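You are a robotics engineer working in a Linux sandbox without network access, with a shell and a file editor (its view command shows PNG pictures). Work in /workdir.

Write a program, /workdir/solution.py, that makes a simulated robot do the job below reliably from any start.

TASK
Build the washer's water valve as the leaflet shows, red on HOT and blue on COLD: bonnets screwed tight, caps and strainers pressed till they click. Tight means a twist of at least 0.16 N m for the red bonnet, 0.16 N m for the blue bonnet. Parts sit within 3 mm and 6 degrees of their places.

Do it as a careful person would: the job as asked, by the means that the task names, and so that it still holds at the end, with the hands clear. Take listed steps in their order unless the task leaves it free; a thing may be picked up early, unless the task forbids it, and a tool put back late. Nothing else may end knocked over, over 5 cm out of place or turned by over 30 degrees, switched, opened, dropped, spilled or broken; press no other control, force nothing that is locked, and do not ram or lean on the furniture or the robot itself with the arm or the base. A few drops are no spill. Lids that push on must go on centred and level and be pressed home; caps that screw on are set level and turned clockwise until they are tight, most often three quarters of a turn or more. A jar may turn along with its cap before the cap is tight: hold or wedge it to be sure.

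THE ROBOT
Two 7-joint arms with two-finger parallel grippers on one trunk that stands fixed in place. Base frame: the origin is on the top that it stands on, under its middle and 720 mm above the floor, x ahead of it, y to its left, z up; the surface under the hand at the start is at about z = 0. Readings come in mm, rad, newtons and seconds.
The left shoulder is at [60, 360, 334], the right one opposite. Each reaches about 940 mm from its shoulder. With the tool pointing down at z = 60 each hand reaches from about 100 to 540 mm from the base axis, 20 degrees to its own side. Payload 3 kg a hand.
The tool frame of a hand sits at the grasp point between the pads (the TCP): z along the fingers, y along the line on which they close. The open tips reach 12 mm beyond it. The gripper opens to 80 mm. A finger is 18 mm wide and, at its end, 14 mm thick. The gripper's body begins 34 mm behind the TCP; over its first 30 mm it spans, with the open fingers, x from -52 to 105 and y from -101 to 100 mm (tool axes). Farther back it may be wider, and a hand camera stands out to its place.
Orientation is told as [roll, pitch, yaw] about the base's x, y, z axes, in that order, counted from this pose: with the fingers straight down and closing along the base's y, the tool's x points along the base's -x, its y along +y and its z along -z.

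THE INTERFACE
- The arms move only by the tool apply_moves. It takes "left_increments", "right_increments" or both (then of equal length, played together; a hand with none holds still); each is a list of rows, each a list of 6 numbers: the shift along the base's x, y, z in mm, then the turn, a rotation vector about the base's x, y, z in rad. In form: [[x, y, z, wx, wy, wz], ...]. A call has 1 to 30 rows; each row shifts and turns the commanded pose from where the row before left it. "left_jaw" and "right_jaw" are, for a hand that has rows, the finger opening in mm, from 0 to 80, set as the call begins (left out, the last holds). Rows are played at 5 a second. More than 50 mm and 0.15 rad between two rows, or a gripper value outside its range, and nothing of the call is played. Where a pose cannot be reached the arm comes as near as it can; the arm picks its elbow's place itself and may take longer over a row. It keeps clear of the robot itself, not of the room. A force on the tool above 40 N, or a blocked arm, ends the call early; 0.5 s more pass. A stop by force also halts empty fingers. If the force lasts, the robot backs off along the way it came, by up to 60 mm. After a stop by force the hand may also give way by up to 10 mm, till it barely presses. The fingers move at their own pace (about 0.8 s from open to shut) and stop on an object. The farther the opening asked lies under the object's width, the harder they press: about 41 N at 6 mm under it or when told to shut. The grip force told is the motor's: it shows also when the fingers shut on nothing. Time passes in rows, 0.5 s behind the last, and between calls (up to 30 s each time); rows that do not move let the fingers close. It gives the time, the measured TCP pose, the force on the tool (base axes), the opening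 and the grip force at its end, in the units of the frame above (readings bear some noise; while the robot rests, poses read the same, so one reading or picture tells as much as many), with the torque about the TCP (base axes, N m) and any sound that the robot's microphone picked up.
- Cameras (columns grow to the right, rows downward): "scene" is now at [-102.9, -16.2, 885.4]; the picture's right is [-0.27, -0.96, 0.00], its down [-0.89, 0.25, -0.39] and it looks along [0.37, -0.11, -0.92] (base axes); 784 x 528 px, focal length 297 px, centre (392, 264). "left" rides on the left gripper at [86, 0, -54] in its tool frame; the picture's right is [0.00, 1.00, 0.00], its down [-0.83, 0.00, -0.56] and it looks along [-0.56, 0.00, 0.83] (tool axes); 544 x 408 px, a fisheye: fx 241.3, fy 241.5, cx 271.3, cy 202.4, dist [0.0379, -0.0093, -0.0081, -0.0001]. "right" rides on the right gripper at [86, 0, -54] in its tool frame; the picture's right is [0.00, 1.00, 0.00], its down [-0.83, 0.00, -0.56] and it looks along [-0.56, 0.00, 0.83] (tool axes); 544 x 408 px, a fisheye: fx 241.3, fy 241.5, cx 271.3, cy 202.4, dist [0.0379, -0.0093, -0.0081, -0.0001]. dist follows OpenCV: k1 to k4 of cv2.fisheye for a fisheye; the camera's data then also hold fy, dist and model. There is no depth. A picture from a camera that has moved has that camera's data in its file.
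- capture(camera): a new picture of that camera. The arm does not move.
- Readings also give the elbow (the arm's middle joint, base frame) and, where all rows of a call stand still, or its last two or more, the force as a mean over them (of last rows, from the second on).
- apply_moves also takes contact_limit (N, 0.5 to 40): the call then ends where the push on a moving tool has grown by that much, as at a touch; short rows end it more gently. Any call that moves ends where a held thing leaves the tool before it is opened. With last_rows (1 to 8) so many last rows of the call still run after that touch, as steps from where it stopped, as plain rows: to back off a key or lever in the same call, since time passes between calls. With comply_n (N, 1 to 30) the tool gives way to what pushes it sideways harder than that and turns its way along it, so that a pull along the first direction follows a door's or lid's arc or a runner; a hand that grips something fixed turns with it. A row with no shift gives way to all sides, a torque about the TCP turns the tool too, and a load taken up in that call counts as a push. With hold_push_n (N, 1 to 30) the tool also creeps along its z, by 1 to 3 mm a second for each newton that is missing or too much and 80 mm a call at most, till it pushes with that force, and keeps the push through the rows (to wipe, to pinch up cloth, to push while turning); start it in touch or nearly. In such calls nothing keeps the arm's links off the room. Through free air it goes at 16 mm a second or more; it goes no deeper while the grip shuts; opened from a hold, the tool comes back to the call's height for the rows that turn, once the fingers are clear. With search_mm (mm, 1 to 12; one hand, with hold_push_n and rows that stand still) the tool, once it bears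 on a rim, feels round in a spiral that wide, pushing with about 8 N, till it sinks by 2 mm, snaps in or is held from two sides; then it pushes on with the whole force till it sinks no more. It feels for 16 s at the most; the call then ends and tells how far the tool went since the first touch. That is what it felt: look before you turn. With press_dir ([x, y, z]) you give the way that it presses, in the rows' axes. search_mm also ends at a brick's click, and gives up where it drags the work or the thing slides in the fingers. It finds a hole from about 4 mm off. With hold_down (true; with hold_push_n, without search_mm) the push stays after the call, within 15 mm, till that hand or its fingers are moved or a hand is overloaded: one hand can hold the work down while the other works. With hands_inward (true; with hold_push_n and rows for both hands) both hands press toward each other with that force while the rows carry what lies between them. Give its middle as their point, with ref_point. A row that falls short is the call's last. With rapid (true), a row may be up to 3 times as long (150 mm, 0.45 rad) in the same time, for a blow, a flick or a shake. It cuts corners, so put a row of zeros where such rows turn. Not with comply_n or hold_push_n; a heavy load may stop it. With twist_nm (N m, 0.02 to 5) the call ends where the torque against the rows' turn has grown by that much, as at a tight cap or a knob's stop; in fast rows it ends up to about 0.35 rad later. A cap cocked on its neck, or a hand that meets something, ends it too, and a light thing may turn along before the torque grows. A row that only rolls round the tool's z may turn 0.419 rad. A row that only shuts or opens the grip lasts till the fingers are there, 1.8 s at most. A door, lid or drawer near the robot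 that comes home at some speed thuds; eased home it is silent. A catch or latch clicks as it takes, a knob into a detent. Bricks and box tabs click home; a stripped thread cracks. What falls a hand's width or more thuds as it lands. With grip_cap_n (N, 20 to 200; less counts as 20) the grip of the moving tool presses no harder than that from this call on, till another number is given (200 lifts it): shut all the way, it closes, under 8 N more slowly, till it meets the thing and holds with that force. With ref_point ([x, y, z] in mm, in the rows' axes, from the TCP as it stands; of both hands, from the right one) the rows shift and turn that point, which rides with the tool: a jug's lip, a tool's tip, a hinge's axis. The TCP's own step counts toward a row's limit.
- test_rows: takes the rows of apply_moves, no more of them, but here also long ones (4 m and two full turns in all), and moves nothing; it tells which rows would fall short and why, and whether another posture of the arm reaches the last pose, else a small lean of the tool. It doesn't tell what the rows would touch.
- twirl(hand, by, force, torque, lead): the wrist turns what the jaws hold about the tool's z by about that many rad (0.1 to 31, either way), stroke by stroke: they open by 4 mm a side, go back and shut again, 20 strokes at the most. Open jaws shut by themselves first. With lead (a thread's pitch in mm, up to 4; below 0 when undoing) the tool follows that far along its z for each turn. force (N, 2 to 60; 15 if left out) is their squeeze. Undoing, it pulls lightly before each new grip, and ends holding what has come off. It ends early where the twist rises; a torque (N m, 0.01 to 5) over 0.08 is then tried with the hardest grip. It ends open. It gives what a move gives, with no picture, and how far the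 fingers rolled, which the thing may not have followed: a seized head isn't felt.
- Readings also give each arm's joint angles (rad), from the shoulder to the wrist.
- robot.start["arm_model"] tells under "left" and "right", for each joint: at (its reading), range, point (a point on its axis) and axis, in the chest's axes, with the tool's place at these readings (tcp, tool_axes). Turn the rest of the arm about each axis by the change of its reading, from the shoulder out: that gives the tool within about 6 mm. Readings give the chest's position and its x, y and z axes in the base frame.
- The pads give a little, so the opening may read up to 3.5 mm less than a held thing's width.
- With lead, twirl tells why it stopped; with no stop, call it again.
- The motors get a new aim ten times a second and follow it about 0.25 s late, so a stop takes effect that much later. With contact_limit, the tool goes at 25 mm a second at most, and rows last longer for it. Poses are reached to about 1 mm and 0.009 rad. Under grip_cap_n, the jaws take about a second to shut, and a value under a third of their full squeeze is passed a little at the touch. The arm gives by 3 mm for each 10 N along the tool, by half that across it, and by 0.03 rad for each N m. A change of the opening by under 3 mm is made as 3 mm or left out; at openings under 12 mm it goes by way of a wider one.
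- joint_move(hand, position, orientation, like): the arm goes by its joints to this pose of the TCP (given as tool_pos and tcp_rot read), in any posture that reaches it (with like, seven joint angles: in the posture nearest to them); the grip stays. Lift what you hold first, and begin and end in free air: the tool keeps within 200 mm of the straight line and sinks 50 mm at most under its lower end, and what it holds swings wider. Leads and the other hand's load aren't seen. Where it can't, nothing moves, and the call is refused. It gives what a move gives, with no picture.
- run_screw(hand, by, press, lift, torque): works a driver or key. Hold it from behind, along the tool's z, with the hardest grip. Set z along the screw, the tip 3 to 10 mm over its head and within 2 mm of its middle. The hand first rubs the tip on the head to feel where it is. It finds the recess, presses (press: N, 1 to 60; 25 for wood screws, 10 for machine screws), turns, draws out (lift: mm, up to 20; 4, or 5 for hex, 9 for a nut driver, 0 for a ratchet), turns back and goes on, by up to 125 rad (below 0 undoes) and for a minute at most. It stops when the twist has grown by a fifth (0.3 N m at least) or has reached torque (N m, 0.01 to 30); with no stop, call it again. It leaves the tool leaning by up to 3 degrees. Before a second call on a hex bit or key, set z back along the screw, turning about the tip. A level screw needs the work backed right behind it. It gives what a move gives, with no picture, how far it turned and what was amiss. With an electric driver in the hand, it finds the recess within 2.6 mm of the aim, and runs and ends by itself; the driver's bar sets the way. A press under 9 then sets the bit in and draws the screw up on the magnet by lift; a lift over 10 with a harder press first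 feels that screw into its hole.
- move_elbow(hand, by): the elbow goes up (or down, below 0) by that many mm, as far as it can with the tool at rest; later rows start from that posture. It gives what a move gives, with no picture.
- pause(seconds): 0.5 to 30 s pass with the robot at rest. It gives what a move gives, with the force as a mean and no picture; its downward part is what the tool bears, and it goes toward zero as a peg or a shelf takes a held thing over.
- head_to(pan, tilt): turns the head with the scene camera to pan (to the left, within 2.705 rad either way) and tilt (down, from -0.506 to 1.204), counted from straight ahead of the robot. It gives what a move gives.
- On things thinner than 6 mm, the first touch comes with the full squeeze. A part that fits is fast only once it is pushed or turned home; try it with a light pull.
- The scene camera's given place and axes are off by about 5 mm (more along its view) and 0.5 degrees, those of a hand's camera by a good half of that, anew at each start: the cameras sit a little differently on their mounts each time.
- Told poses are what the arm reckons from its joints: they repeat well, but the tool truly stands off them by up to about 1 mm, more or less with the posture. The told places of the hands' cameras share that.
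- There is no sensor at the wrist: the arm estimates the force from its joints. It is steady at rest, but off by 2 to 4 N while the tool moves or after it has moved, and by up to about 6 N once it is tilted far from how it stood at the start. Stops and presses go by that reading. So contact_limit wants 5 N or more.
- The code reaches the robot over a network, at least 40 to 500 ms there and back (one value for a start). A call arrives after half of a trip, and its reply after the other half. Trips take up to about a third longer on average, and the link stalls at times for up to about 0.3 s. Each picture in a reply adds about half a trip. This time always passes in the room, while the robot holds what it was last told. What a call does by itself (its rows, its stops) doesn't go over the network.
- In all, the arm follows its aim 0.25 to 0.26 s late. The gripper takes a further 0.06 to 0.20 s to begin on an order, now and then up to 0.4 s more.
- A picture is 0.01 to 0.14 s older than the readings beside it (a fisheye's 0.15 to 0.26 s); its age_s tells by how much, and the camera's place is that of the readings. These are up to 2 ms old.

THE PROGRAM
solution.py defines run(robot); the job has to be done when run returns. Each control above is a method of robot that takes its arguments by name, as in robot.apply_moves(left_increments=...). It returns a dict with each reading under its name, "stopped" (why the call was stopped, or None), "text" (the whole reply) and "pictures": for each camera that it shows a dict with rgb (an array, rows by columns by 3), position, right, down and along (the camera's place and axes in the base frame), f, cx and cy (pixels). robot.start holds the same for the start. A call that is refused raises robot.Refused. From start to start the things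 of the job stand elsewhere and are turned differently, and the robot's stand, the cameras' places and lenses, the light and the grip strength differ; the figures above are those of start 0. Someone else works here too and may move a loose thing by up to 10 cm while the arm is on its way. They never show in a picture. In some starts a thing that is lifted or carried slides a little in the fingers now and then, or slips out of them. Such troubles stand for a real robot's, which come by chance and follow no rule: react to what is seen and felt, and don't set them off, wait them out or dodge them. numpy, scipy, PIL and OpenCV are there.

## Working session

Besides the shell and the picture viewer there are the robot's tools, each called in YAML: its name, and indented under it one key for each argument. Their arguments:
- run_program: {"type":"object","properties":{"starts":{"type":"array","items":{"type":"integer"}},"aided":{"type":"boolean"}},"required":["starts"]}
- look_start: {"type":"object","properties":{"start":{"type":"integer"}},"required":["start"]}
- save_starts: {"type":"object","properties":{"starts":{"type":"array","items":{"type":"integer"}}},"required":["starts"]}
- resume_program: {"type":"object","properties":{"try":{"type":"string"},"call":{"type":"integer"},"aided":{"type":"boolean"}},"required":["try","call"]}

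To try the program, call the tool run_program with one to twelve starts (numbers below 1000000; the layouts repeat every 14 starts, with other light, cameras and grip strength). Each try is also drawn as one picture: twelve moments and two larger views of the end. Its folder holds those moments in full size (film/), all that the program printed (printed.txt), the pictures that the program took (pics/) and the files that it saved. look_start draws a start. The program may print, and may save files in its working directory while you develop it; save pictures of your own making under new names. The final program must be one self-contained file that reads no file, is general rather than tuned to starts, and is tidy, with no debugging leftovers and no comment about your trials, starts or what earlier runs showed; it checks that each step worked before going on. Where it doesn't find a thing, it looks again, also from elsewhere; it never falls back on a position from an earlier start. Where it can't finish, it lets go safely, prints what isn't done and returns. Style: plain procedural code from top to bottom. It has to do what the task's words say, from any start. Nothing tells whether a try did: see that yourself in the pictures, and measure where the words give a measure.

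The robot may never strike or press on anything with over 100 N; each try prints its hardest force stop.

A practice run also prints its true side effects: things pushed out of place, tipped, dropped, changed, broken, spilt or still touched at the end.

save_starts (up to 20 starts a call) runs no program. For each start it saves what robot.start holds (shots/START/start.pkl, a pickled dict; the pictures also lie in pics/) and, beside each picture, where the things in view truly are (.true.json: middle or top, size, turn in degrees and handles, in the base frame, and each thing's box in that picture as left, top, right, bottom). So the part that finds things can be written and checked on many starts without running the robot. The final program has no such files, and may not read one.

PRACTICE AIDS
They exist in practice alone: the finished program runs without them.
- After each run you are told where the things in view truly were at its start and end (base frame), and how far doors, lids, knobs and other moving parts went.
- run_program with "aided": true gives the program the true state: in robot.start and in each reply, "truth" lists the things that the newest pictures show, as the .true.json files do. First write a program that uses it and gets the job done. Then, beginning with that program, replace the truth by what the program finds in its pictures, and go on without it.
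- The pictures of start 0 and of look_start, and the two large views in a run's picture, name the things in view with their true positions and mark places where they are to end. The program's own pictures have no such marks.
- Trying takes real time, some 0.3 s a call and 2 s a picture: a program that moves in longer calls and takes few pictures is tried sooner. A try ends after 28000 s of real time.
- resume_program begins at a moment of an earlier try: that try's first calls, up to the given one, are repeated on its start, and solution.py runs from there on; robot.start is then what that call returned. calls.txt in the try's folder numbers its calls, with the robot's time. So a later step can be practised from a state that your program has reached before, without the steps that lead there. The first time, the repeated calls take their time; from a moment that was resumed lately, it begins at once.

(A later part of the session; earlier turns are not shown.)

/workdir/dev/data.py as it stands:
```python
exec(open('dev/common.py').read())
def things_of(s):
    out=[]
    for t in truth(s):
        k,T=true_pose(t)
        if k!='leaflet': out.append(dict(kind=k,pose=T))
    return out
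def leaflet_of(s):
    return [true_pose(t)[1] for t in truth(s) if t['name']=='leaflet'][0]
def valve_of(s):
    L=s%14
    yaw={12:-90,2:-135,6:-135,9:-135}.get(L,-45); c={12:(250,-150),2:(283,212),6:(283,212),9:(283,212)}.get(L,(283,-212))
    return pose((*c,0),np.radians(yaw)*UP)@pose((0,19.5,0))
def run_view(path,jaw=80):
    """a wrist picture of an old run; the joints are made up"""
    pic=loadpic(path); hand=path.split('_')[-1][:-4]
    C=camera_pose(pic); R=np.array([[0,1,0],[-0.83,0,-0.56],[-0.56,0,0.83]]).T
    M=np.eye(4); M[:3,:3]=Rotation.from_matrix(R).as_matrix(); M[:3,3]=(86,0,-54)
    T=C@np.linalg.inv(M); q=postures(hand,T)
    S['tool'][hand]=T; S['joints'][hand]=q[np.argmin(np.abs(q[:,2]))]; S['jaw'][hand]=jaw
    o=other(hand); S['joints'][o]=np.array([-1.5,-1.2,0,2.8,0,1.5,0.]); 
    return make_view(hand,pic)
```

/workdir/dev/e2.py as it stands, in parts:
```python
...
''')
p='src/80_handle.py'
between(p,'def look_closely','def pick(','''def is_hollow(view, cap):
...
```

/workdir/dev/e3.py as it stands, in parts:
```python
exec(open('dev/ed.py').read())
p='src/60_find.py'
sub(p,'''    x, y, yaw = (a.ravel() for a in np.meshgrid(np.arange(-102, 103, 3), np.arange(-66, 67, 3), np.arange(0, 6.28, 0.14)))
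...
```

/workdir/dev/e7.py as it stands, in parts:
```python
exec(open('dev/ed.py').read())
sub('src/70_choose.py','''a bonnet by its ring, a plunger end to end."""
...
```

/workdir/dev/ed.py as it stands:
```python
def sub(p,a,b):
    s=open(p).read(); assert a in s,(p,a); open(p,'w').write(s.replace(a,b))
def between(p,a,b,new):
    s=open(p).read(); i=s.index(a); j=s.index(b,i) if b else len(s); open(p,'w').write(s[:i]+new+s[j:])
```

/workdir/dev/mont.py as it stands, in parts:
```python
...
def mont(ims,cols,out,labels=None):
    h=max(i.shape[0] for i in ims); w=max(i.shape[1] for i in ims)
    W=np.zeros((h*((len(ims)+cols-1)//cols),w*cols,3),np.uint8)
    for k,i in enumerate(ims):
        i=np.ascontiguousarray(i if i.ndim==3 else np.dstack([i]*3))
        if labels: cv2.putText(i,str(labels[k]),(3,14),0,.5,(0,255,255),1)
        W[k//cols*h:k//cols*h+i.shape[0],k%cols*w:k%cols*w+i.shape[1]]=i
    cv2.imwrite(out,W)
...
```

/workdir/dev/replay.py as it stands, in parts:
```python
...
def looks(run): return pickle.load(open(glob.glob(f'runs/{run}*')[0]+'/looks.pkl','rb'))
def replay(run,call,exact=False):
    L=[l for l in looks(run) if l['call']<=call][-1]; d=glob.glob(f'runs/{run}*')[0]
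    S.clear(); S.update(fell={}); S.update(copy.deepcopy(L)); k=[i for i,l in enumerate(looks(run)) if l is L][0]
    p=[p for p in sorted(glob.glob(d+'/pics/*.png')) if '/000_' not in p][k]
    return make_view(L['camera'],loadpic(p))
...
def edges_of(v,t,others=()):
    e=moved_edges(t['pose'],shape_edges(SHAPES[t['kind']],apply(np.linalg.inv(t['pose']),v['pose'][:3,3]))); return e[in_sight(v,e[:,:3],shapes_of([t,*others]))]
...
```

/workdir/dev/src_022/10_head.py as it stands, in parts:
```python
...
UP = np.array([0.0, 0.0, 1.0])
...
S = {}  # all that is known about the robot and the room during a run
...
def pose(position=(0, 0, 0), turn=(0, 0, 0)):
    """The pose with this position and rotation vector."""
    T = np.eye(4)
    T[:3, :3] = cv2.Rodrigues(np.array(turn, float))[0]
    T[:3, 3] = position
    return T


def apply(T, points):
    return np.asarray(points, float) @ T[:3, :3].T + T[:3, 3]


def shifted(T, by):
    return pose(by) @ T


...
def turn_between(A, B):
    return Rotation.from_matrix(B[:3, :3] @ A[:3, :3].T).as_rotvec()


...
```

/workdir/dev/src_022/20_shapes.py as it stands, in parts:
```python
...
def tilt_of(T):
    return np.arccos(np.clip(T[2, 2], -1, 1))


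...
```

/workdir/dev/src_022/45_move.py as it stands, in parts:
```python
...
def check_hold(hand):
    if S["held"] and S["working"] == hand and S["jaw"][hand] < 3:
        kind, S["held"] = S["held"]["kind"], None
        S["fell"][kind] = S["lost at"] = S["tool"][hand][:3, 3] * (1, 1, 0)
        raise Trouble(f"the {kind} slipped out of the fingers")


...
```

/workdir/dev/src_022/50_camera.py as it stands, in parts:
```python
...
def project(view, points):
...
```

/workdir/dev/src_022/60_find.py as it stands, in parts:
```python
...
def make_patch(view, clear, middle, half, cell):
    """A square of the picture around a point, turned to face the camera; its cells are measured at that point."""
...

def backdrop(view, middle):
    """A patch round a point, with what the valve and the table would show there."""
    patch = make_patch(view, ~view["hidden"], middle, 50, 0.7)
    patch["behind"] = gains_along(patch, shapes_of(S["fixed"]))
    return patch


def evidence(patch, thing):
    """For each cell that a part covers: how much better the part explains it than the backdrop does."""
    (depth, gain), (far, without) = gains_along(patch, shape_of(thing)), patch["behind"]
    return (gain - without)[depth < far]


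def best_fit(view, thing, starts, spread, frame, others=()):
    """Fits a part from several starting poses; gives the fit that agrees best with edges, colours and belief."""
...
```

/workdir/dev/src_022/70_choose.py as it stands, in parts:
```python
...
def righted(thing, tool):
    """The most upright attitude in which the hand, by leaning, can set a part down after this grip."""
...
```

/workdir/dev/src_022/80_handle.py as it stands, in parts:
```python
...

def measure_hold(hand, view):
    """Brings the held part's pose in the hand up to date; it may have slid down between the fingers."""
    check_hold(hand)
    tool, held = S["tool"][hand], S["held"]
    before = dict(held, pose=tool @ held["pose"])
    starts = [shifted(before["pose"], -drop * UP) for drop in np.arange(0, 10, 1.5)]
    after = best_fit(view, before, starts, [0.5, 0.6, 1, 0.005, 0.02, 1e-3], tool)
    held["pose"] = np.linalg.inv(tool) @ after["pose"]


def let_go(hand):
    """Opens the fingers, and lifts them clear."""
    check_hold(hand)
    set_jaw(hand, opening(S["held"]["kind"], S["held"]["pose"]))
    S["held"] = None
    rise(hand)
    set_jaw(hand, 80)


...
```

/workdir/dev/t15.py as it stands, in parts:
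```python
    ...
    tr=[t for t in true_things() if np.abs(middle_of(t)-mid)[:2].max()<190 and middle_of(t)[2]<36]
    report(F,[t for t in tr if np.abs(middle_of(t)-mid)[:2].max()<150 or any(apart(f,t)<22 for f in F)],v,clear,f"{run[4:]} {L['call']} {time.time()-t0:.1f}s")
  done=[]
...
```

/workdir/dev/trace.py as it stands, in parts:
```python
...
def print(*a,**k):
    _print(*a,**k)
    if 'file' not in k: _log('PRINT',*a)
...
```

```bash
cd /workdir && cut -c1-200 runs/023_start844/log.txt | grep -v '    valve' | sed -n '140,200p'; ls runs/023_start844/pics | sed -n '20,60p' | tr '\n' ' '; cat dev/mont.py; cat dev/replay.py
```

```text
[325  727s]     fit blue bonnet moved [-0.1  0.2  3.3] [-0.  -0.2  0. ] share 0.11 no truth est yaw -38 tilt 107
[327  732s]     lower [ 0.3  0.2 12.8]
[331  737s]     fit blue bonnet moved [-0.   0.   1.4] [-0.  0.  0.] share 0.06 no truth est yaw -8 tilt 107
[333  741s]     lower [ 0.1 -0.1 11.2]
[337  748s]     fit blue bonnet moved [ 0. -0.  0.] [ 0.  0. -0.] share 0.00 no truth est yaw -143 tilt 107
[339  754s]     lower [ 0.3 -0.2 11.4]
[343  759s]     fit blue bonnet moved [ 0. -0.  0.] [-0.  0. -0.] share 0.00 no truth est yaw -128 tilt 107
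[345  763s]     lower [-0.2 -0.3 11.4]
[349  769s]     fit blue bonnet moved [0. 0. 0.] [-0. -0. -0.] share 0.00 no truth est yaw -128 tilt 107
[351  774s]     lower [-0.2 -0.3 11.3]
[352  776s] PRINT there is no place to set the blue bonnet down; trying again
[352  776s] RECOVER
[352  776s]   fit_part left  4
[352  776s]   put left 1.87
[355  781s]     fit blue bonnet moved [-0.1 -0.4  2.6] [ 0.  -0.4 -0. ] share 0.11 no truth est yaw -68 tilt 107
[357  785s]     lower [-0.1 -0.   9.1]
[361  792s]     fit blue bonnet moved [0.  0.1 1.7] [-0. -0. -0.] share 0.09 no truth est yaw 7 tilt 107
[363  797s]     lower [ 0.3 -0.1  7.3]
[368  804s]   was put [ 140.4 -125.5  107. ] cpu 8s
[368  804s] PRINT the hand has no room to fit the blue bonnet as it holds it; trying again
[368  804s] RECOVER
[376  816s]     on site None no truth
[376  816s]   pick blue bonnet left [ 138.6 -128.1   42. ] lean -0.00 tilt 0.00
[380  821s]     fit blue bonnet moved [ 0.5  0.1 -0. ] [ 0. -0.  0.] share 0.84 no truth est yaw 0 tilt 0
[380  821s]     fit blue bonnet moved [-0.5  0.6 -0. ] [ 0. -0.  0.] share 0.83 no truth est yaw 0 tilt 0
[385  832s]   picked w 15.2
[385  832s]   fit_part left  5
[389  837s]     fit blue bonnet moved [-0.6 -0.9 -0.6] [0.1 0.1 0. ] share 0.81 no truth est yaw -45 tilt 0
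[391  841s]     lower [0.2 0.5 6.8]
[392  881s]      twirl {'by': 12, 'force': 30, 'torque': 0.22, 'lead': 2.0} [ 323.5 -227.4   86. ] F [2.3, -0.3, 1.0] w 25.4 None {'stops so far': '5, the hardest at 40 N', 'fingers rolled': 12.008, '
[393  925s]      twirl {'by': 12, 'force': 30, 'torque': 0.22, 'lead': 2.0} [ 324.  -227.1   84.4] F [0.8, 0.7, 0.5] w 25.4 the twist at the wrist rose to the torque asked for {'stops so far': '5, the
[396  930s] install plunger red
[396  930s]   pick plunger left [ 449.1 -330.4   59. ] lean -0.00 tilt 0.00
[399  933s]     fit plunger moved [ 0.1 -0.1 -0. ] [-0.  0. -0.] share 0.78 no truth est yaw -9 tilt 0
[404  944s]   picked w 8.2
[404  944s]   fit_part left  0
[407  948s]     fit plunger moved [-0.7  0.2 -0.2] [ 0.1 -0.6  0. ] share 0.97 no truth est yaw -15 tilt 0
[409  954s]     lower [-0.5 -0.1  1.2]
[415  961s]     on site [0. 0. 3.] no truth
[415  961s] install plunger blue
[415  961s]   pick plunger left [ 504.7 -339.2   60.8] lean 0.25 tilt 0.00
[418  966s]     fit plunger moved [ 0.6 -0.4 -0. ] [ 0. -0. -0.] share 0.83 no truth est yaw -9 tilt 0
[423  976s]   picked w 8.6
[423  976s]   fit_part left  0
[426  980s]     fit plunger moved [-0.4  0.5  0.9] [0.1 0.1 0. ] share 0.91 no truth est yaw -30 tilt 0
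[428  986s]     lower [-0.6  0.4 -0.3]
[434  994s]     on site [0. 0. 0.] no truth
[434  994s] install coil red
[434  994s]   pick coil left [424.3 -97.2  32. ] lean -0.00 tilt 0.00
[437  998s]     fit coil moved [-0.4  1.2 -0.1] [-0.   0.  -0.6] share 0.87 no truth est yaw -143 tilt 0
[437  998s]     fit coil moved [-0.6 -0.4 -0.1] [-0.   0.   3.4] share 0.88 no truth est yaw -143 tilt 0
[442 1009s]   picked w 35.6
[442 1009s]   fit_part left  0
[446 1015s]     fit coil moved [-1.3  0.2 -0.8] [ 0.  -1.1 -0. ] share 0.80 no truth est yaw -45 tilt 1
[448 1022s]     lower [0.1 0.1 1.3]
[454 1029s]     fit coil moved [0.1 0.6 0.3] [ 0.  -0.  -0.8] share 0.86 no truth est yaw -46 tilt 0
[454 1029s]     on site [0.5 0.4 0.3] no truth
[454 1029s] install coil blue
[454 1029s]   pick coil left [254.1  46.5  32. ] lean -0.00 tilt 0.00
[458 1036s]     fit coil moved [ 0.4 -0.4  0. ] [0.  0.  0.3] share 0.86 no truth est yaw 0 tilt 0
[458 1036s]     fit coil moved [ 0.1 -1.1  0. ] [0.  0.  0.3] share 0.86 no truth est yaw 0 tilt 0
045_left.png 049_left.json 049_left.png 053_left.json 053_left.png 058_left.json 058_left.png 070_left.json 070_left.png 079_left.json 079_left.png 084_left.json 084_left.png 094_left.json 094_left.png 103_left.json 103_left.png 116_right.json 116_right.png 130_right.json 130_right.png 139_right.json 139_right.png 144_right.json 144_right.png 147_right.json 147_right.png 160_right.json 160_right.png 167_right.json 167_right.png 177_left.json 177_left.png 186_left.json 186_left.png 189_left.json 189_left.png 195_left.json 195_left.png 204_left.json 204_left.png import cv2,numpy as np,glob,sys
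def mont(ims,cols,out,labels=None):
    h=max(i.shape[0] for i in ims); w=max(i.shape[1] for i in ims)
    W=np.zeros((h*((len(ims)+cols-1)//cols),w*cols,3),np.uint8)
    for k,i in enumerate(ims):
        i=np.ascontiguousarray(i if i.ndim==3 else np.dstack([i]*3))
        if labels: cv2.putText(i,str(labels[k]),(3,14),0,.5,(0,255,255),1)
        W[k//cols*h:k//cols*h+i.shape[0],k%cols*w:k%cols*w+i.shape[1]]=i
    cv2.imwrite(out,W)
if __name__=='__main__':
    s=float(sys.argv[1]); f=sys.argv[3:]
    mont([cv2.resize(cv2.imread(i),None,fx=s,fy=s,interpolation=cv2.INTER_AREA if s<1 else cv2.INTER_CUBIC) for i in f],int(sys.argv[2]),'a.png',[i.split('/')[-1][:-4] for i in f])
exec(open('dev/data.py').read())
exec(open('dev/t7.py').read().split("if __name__")[0].split('\n',1)[1])
import functools,copy
@functools.lru_cache(None)
def looks(run): return pickle.load(open(glob.glob(f'runs/{run}*')[0]+'/looks.pkl','rb'))
def replay(run,call,exact=False):
    L=[l for l in looks(run) if l['call']<=call][-1]; d=glob.glob(f'runs/{run}*')[0]
    S.clear(); S.update(fell={}); S.update(copy.deepcopy(L)); k=[i for i,l in enumerate(looks(run)) if l is L][0]
    p=[p for p in sorted(glob.glob(d+'/pics/*.png')) if '/000_' not in p][k]
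    return make_view(L['camera'],loadpic(p))
def true_things():
    out=[]
    for t in S['truth']:
        k,T=true_pose(t)
        if k in PARTS: out.append(dict(kind=k,pose=T))
    return out
def edges_of(v,t,others=()):
    e=moved_edges(t['pose'],shape_edges(SHAPES[t['kind']],apply(np.linalg.inv(t['pose']),v['pose'][:3,3]))); return e[in_sight(v,e[:,:3],shapes_of([t,*others]))]
def std_clear(view):
    leaflet = [(T, half + 7, is_round, colour) for T, half, is_round, colour in shape_of(S["leaflet"])]
    return clear_pixels(view, shapes_of(S["fixed"]) + leaflet + held_shape())
```

```bash
cd /workdir && cat > /tmp/v.py <<'E'
exec(open('dev/replay.py').read())
from dev.mont import mont
ims=[];lab=[]
for c in (170,191,235,241,247,253,259,271,301,361,368,380):
    v=replay('023_start844',c); im=np.ascontiguousarray(v['rgb'].astype(np.uint8)[...,::-1])
    im=cv2.resize(im,None,fx=2,fy=2,interpolation=cv2.INTER_CUBIC)
    if S['held']:
        t=dict(S['held'],pose=S['tool'][S['working']]@S['held']['pose'])
        for p in project(v,edges_of(v,t)[:,:3]): cv2.circle(im,tuple((2*p).round().astype(int)),1,(0,255,0),-1)
    ims.append(im[300:816,330:760]); lab.append(c)
mont(ims,4,'a.png',lab)
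E
PYTHONPATH=. python /tmp/v.py
```

```text
Traceback (most recent call last):
  File "/tmp/v.py", line 1, in <module>
    exec(open('dev/replay.py').read())
    ~~~~^^^^^^^^^^^^^^^^^^^^^^^^^^^^^^
  File "<string>", line 1, in <module>
  File "<string>", line 1, in <module>
  File "<string>", line 3, in <module>
  File "/workdir/dev/mont.py", line 1, in <module>
    import cv2,numpy as np,glob,sys
ModuleNotFoundError: No module named 'cv2'
```

View /workdir/a.png

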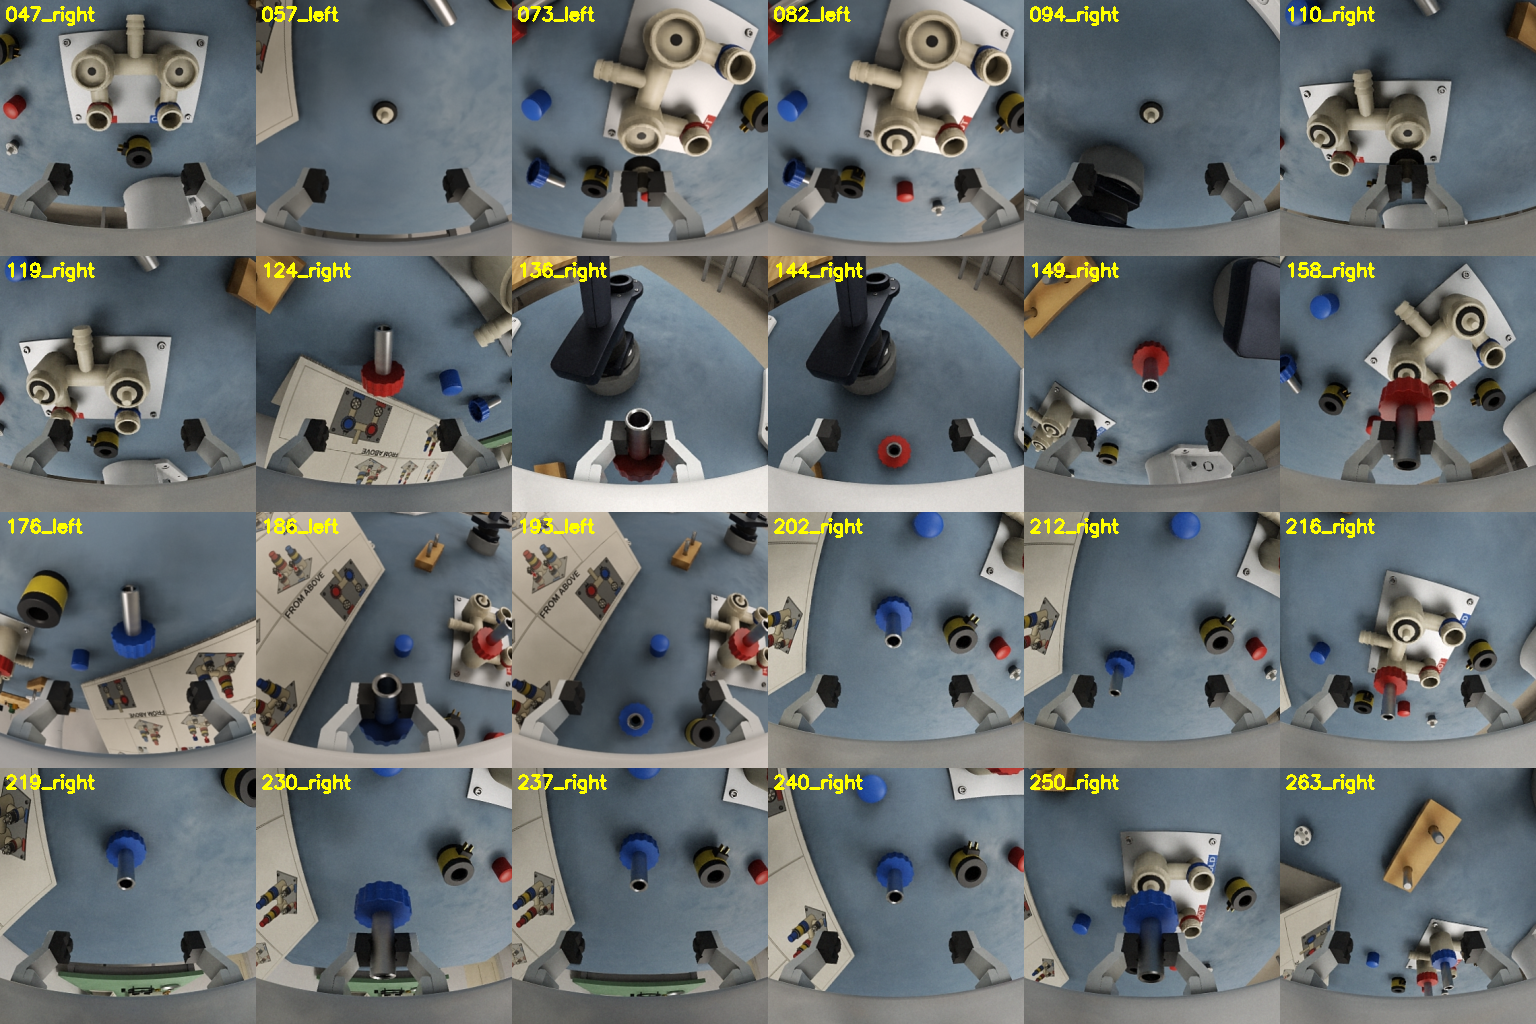

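```bash
cd /workdir && sed -i '/from dev.mont/d' /tmp/v.py && cp /tmp/v.py dev/t48.py && python dev/t48.py && ls -la a.png
```

```text
-rw-r--r-- 1 agent agent 2677489 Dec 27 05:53 a.png
```

View /workdir/a.png

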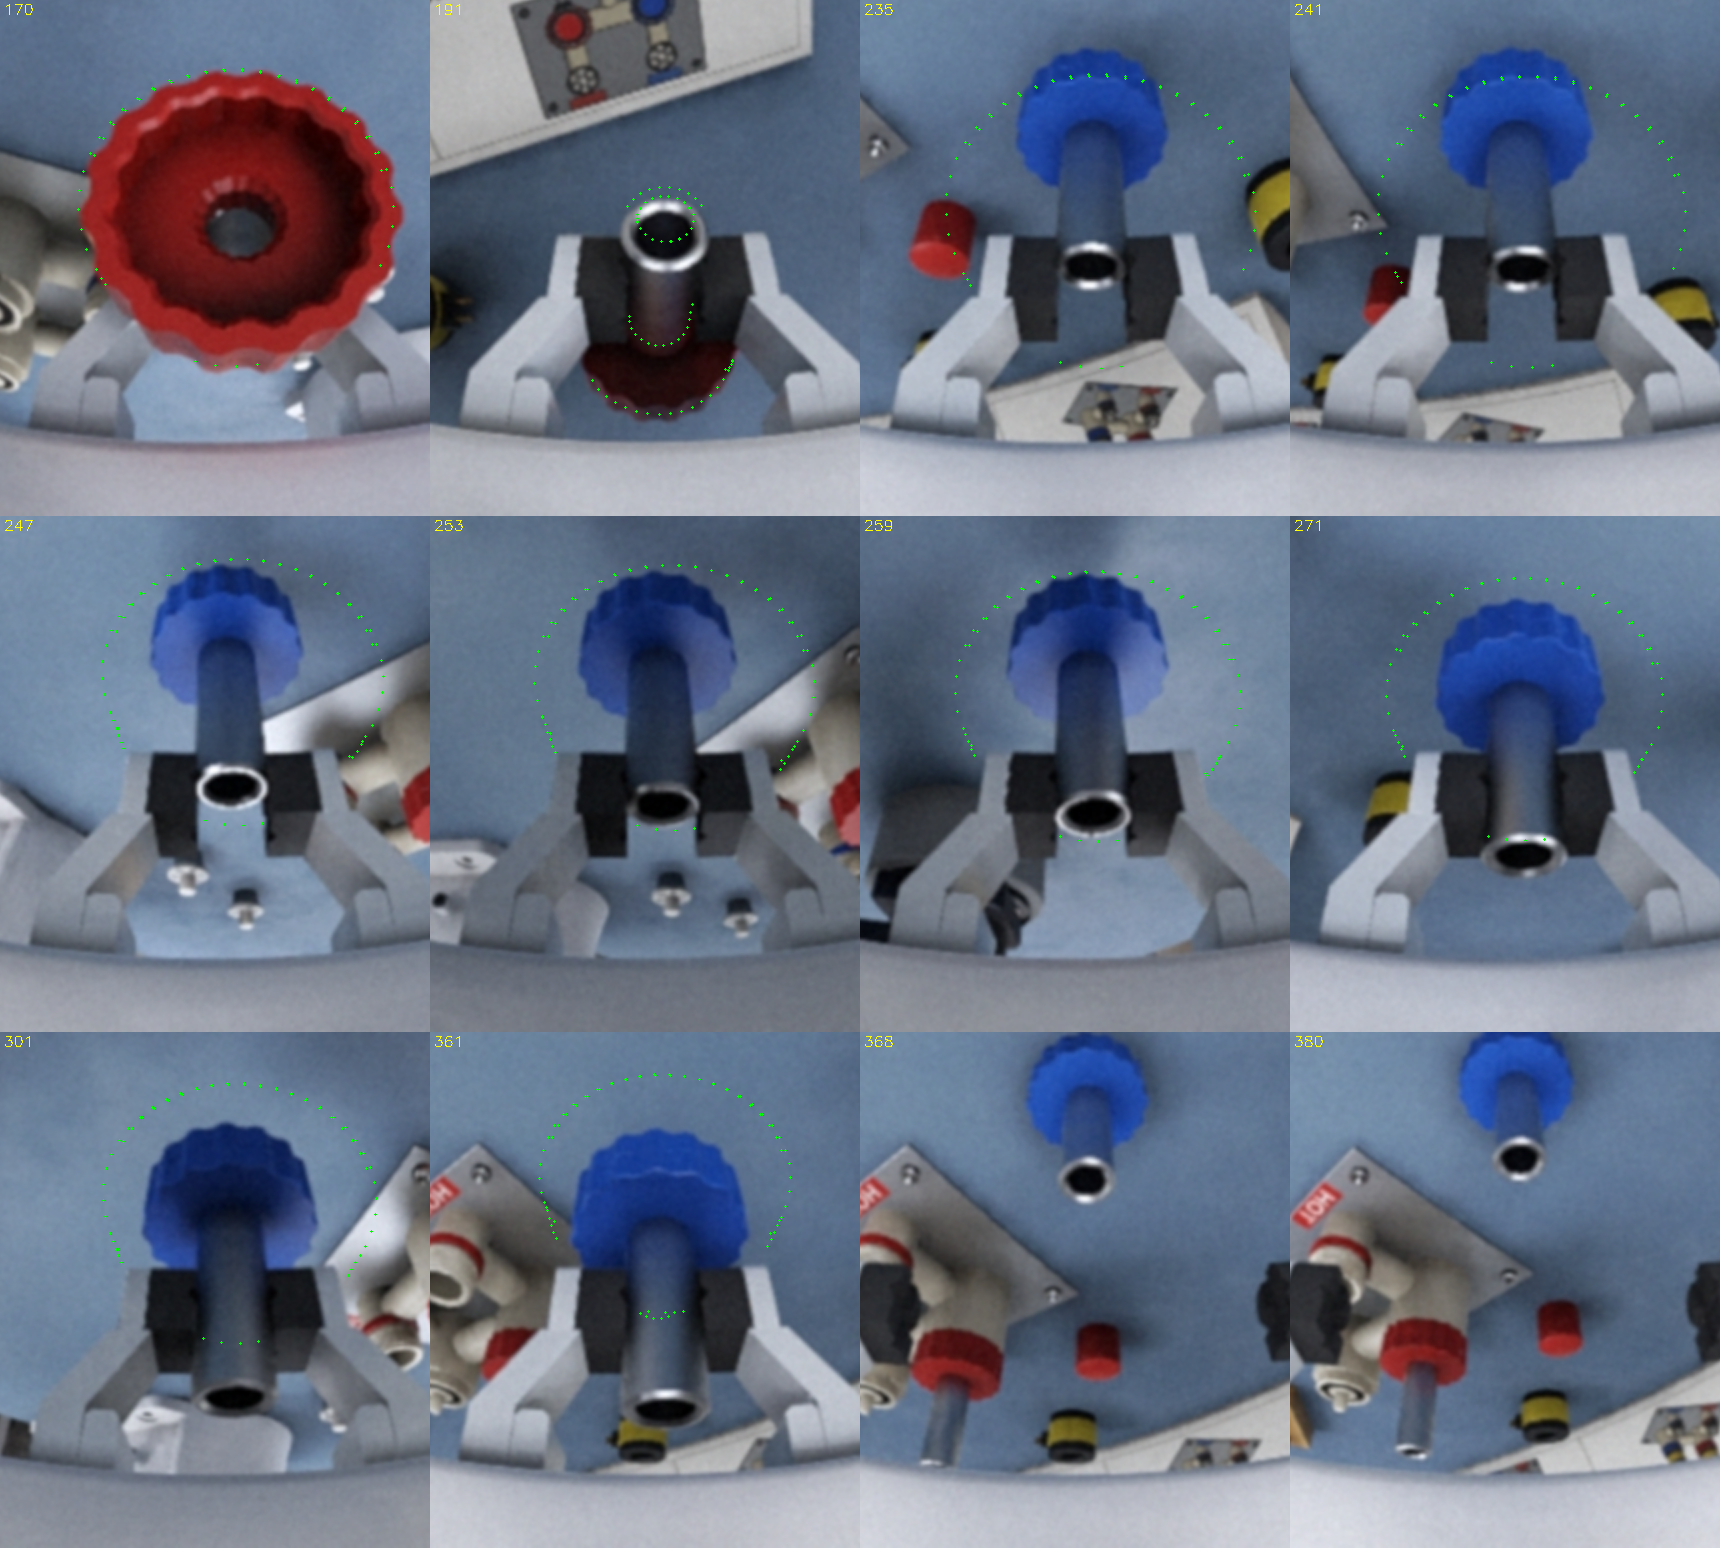

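```bash
cd /workdir && python - <<'E'
exec(open('dev/ed.py').read())
sub('src/60_find.py','''def backdrop(view, middle):
    """A patch round a point, with what the valve and the table would show there."""
    patch = make_patch(view, ~view["hidden"], middle, 50, 0.7)
''','''def backdrop(view, middle, half=50):
    """A patch round a point, with what the valve and the table would show there."""
    patch = make_patch(view, ~view["hidden"], middle, half, 0.014 * half)
''')
between('src/80_handle.py','def measure_hold(','def let_go(','''def swung(view, tool, thing):
    """A held part swung about the line between the pads and slid along itself, as fits the picture best."""
    patch, pivot = backdrop(view, apply(tool, (10, 0, 10)), 80), tool @ pose((0, 0, 3))
    own = np.linalg.inv(pivot) @ thing["pose"]
    poses = [pivot @ pose((0, 0, drop), (0, turn, 0)) @ own @ pose(-slip * UP)
             for turn in np.linspace(-2, 2, 33) for drop in (0, 5) for slip in (0, 7, 14)]
    poses.sort(key=lambda T: -evidence(patch, dict(thing, pose=T)).sum())
    return best_fit(view, dict(thing, pose=poses[0]), poses[:10], [2, 0.6, 2, 0.005, 0.08, 1e-3], tool)


def measure_hold(hand, view):
    """Brings the held part's pose in the hand up to date; tells whether it has at most slid between the fingers."""
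    check_hold(hand)
    tool, held = S["tool"][hand], S["held"]
    before = dict(held, pose=tool @ held["pose"])
    starts = [shifted(before["pose"], -drop * UP) for drop in np.arange(0, 10, 1.5)]
    after = best_fit(view, before, starts, [0.5, 0.6, 1, 0.005, 0.02, 1e-3], tool)
    if after["share"] < 0.55:
        rival = swung(view, tool, before)
        after = rival if rival["share"] > after["share"] + 0.2 else after
    held["pose"] = np.linalg.inv(tool) @ after["pose"]
    steady = np.linalg.norm(turn_between(before["pose"], after["pose"])) < 0.15
    if not steady:
        held["attitude"] = righted(after, tool)
    return steady


''')
E
grep -h -A1 -E '  put |fit_part' runs/02[23]*/log.txt | grep -c fit; cat > dev/t49.py <<'E'
exec(open('dev/replay.py').read())
import time
ims=[];lab=[]
for run in sorted(os.path.basename(d) for d in glob.glob('runs/02[23]*'))[int(sys.argv[1])::2]:
  for L in looks(run):
    if not L['held'] or L['camera']!=L['working']: continue
    if '844' in run and 262<L['call']<362: continue
    v=replay(run,L['call']); h=S['working']; tool=S['tool'][h]
    if S['jaw'][h]<3: continue
    before=dict(S['held'],pose=tool@S['held']['pose'])
    a=best_fit(v,before,[shifted(before["pose"], -drop * UP) for drop in np.arange(0, 10, 1.5)],[0.5, 0.6, 1, 0.005, 0.02, 1e-3],tool)
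    if a['share']>0.68: continue
    t0=time.time(); r=swung(v,tool,before)
    f=lambda t:f"s{t['share']:.2f} d{((t['pose']-before['pose'])[:3,3]@tool[:3,:3]).round(1)} turn {np.degrees(turn_between(before['pose'],t['pose'])@tool[:3,1]):.0f}"
    print(run[-3:],L['call'],before['kind'],f'tilt {tilt_of(before["pose"]):.2f}',f(a),'|',f(r),f'{time.time()-t0:.1f}s',flush=True)
E
pkill -f t46.py; (python dev/t49.py 0 > /tmp/a0.txt &  python dev/t49.py 1 > /tmp/a1.txt; wait); cat /tmp/a0.txt /tmp/a1.txt;  grep -c . /tmp/mc1.txt; grep '!!!' /tmp/mc1.txt | grep -o '[a-z ]*:[^;]*!!![^;]*'
```

```text
458
724 116 red bonnet tilt 0.37 s0.68 d[ 0.1 -0.5 -1.9] turn 0 | s0.76 d[ 2.2 -0.6 -2.5] turn 1 1.4s
727 123 blue bonnet tilt 1.87 s0.65 d[ 0.9  0.3 -1.2] turn -1 | s0.77 d[ 1.6 -0.  -1.6] turn -8 1.4s
840 195 blue bonnet tilt 0.00 s0.64 d[ 0.5  0.8 -0.2] turn 0 | s0.64 d[ 0.6  0.8 -0.7] turn -1 1.7s
844 170 red bonnet tilt 1.87 s0.61 d[-0.1  0.4 -0.8] turn 0 | s0.60 d[-1.1  0.7 -0.4] turn 4 1.3s
844 191 red bonnet tilt 0.37 s0.52 d[-0.2 -0.3 -1.6] turn -1 | s0.65 d[ 1.1 -0.2  1.7] turn 6 1.3s
844 235 blue bonnet tilt 1.87 s0.26 d[-0.2  0.3  0.4] turn -0 | s0.79 d[-39.2   0.9  75.8] turn -108 1.4s
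844 241 blue bonnet tilt 1.87 s0.19 d[ 0.1 -0.4  9.2] turn 0 | s0.84 d[-38.7  -0.6  75.1] turn -107 1.4s
844 247 blue bonnet tilt 1.87 s0.23 d[-0.9  0.3 -0.2] turn -1 | s0.48 d[-37.4  -0.8  63.1] turn -97 1.6s
844 253 blue bonnet tilt 1.87 s0.22 d[-0.6  0.4 -1.6] turn 0 | s0.65 d[-38.5  -0.9  60.4] turn -103 1.8s
844 259 blue bonnet tilt 1.87 s0.16 d[-0.4 -0.2 -0.9] turn 0 | s0.74 d[-38.    0.3  60.5] turn -106 1.8s
848 92 red bonnet tilt 0.37 s0.63 d[0.7 0.4 0.2] turn 1 | s0.78 d[ 4.1  0.2 -0.7] turn 2 1.5s
852 195 blue bonnet tilt 0.00 s0.55 d[-0.2 -0.7 -0.1] turn -0 | s0.63 d[-1.1 -0.7 -0. ] turn -4 1.3s
725 139 blue bonnet tilt 1.87 s0.60 d[ 0.8 -0.4 -0.6] turn -0 | s0.57 d[ 1.6 -0.5 -1. ] turn -2 1.3s
739 92 red bonnet tilt 0.37 s0.52 d[-2.4  0.2  1.6] turn 2 | s0.62 d[-6.4 -0.5 -0.8] turn -2 1.3s
739 143 blue bonnet tilt 1.87 s0.46 d[0.9 0.4 1.4] turn -1 | s0.47 d[ 2.2  0.8 -1.6] turn -1 1.4s
739 334 blue cap tilt 0.00 s0.59 d[ 0.3  0.4 -0.6] turn 0 | s1.00 d[5.9 0.5 1.6] turn 13 1.1s
739 407 strainer tilt 0.00 s0.67 d[-2.5 -0.3  4.1] turn 0 | s1.00 d[ 1.3 -0.3 -0.3] turn -2 1.9s
841 97 red bonnet tilt 0.37 s0.59 d[ 0.1  0.4 -1.6] turn -0 | s0.79 d[ 4.   0.5 -2.3] turn 2 1.5s
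841 118 red bonnet tilt 0.00 s0.64 d[-0.8  0.7  0.4] turn -1 | s0.68 d[-0.3  0.7 -1.3] turn -2 1.6s
841 138 blue bonnet tilt 1.87 s0.60 d[-0.7 -0.1 -0.7] turn -1 | s0.75 d[-4.2  0.2  3.4] turn -18 1.6s
841 176 blue bonnet tilt 0.00 s0.68 d[-0.1  0.3 -0.9] turn 0 | s0.68 d[-0.4  0.3  0.2] turn 2 1.7s
843 199 blue bonnet tilt 1.87 s0.53 d[0.1 0.6 0.5] turn -0 | s0.53 d[0.4 0.8 1.6] turn -4 1.7s
843 222 blue bonnet tilt 0.37 s0.62 d[-2.6  0.1 -0.4] turn -0 | s0.76 d[2.4 0.2 2. ] turn 6 1.8s
845 94 red bonnet tilt 0.37 s0.60 d[-1.3  0.3 -1.3] turn -1 | s0.76 d[ 2.6  0.2 -2.3] turn 2 1.6s
845 138 blue bonnet tilt 1.87 s0.64 d[ 0.6  0.7 -1.6] turn -0 | s0.74 d[ 2.1  0.8 -2.7] turn 0 1.6s
847 102 red bonnet tilt 0.37 s0.60 d[ 0.5  0.  -0.5] turn 1 | s0.82 d[ 3.6  0.2 -1.6] turn 2 1.8s
847 125 red bonnet tilt 0.00 s0.66 d[ 0.1 -0.6 -1.1] turn 0 | s0.72 d[ 0.3 -0.7 -0.8] turn 1 1.8s
847 147 blue bonnet tilt 0.37 s0.61 d[ 0.4  0.1 -1.5] turn 0 | s0.81 d[ 2.8  0.1 -2.3] turn 2 1.8s
849 107 red bonnet tilt 0.37 s0.57 d[-0.9 -0.3 -0.8] turn 0 | s0.68 d[ 3.4 -0.4 -2. ] turn 2 1.7s
849 149 blue bonnet tilt 0.37 s0.67 d[ 0.6 -0.4 -1.4] turn 1 | s0.71 d[ 2.5 -0.3 -1.5] turn 2 1.5s
849 310 coil tilt 1.57 s0.66 d[-0.4  0.2  0.2] turn 0 | s0.80 d[-1.9  0.4  2.1] turn -0 3.0s
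853 155 blue bonnet tilt 0.37 s0.54 d[ 0.4  0.4 -1.3] turn 0 | s0.77 d[ 3.4  0.6 -2.1] turn 2 1.6s
853 245 coil tilt 0.00 s0.62 d[-1.3 -0.  -1.4] turn -1 | s0.69 d[-1.8  0.1 -0.4] turn 0 3.2s
100
 strain:!!!!!!![-89. -18.] tilt 0.0 26s
 red ca:!!!!!!![ -11. -257.] tilt 0.0
```

```bash
cd /workdir && cut -c1-200 runs/022_start739/log.txt | awk -F'[][ ]+' '($2>=318 && $2<=345)||($2>=395 && $2<=415)'; cat > dev/t48.py <<'E'
exec(open('dev/replay.py').read())
ims=[];lab=[]
for run,c in (('022_start739',334),('022_start739',407),('023_start841',138),('023_start853',155)):
  for w in (0,1):
    v=replay(run,c); im=np.ascontiguousarray(v['rgb'].astype(np.uint8)[...,::-1])
    im=cv2.resize(im,None,fx=3,fy=3,interpolation=cv2.INTER_CUBIC)
    h=S['working']; tool=S['tool'][h]
    before=dict(S['held'],pose=tool@S['held']['pose'])
    t=swung(v,tool,before) if w else best_fit(v,before,[shifted(before["pose"], -drop * UP) for drop in np.arange(0, 10, 1.5)],[0.5, 0.6, 1, 0.005, 0.02, 1e-3],tool)
    for p in project(v,edges_of(v,t)[:,:3]): cv2.circle(im,tuple((3*p+1).round().astype(int)),1,(0,255,0),-1)
    ims.append(im[620:1120,600:1030]); lab.append(f'{c} {w}')
mont(ims,4,'a.png',lab)
E
python dev/t48.py
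```

```text
[320  779s] install blue cap blue
[320  779s]   pick blue cap right [ 148.9 -439.3   23.9] lean 1.02 tilt 0.00
[326  792s]     fit blue cap moved [ 0.5 -0.1  0. ] [ 0.  0. -0.] share 0.88 no truth est yaw -0 tilt 0
[326  792s]     fit blue cap moved [-1.2  0.3  0. ] [ 0. -0.  0.] share 0.97 no truth est yaw 0 tilt 0
[331  803s]   picked w 24.8
[331  803s]   put right 0.00
[334  809s]     fit blue cap moved [ 0.3  0.4 -0.6] [-0.   0.3  0. ] share 0.59 no truth est yaw -30 tilt 0
[336  813s]     lower [-0.   0.1  0.3]
[341  819s]   was put [ 354.4 -367.5   99.5] cpu 6s
[341  819s]   pick blue cap left [ 354.  -362.8   22. ] lean -0.00 tilt 0.00
[399  922s]     fit strainer moved [ 0.1 -0.9  0. ] [-0. -0. -0.] share 1.00 no truth est yaw -0 tilt 0
[399  922s]     fit strainer moved [-0.3  0.2  0. ] [-0. -0. -0.] share 1.00 no truth est yaw -0 tilt 0
[404  932s]   picked w 9.0
[404  932s]   put left 0.00
[407  935s]     fit strainer moved [-2.5 -0.3  4.1] [0.  0.2 0. ] share 0.67 no truth est yaw 75 tilt 0
[409  940s]     lower [ 0.5 -0.1 -5. ]
[414  946s]   was put [167.5 -85.6 108.2] cpu 2s
[414  946s]   pick strainer left [167.4 -87.2  30. ] lean -0.00 tilt 0.00
```

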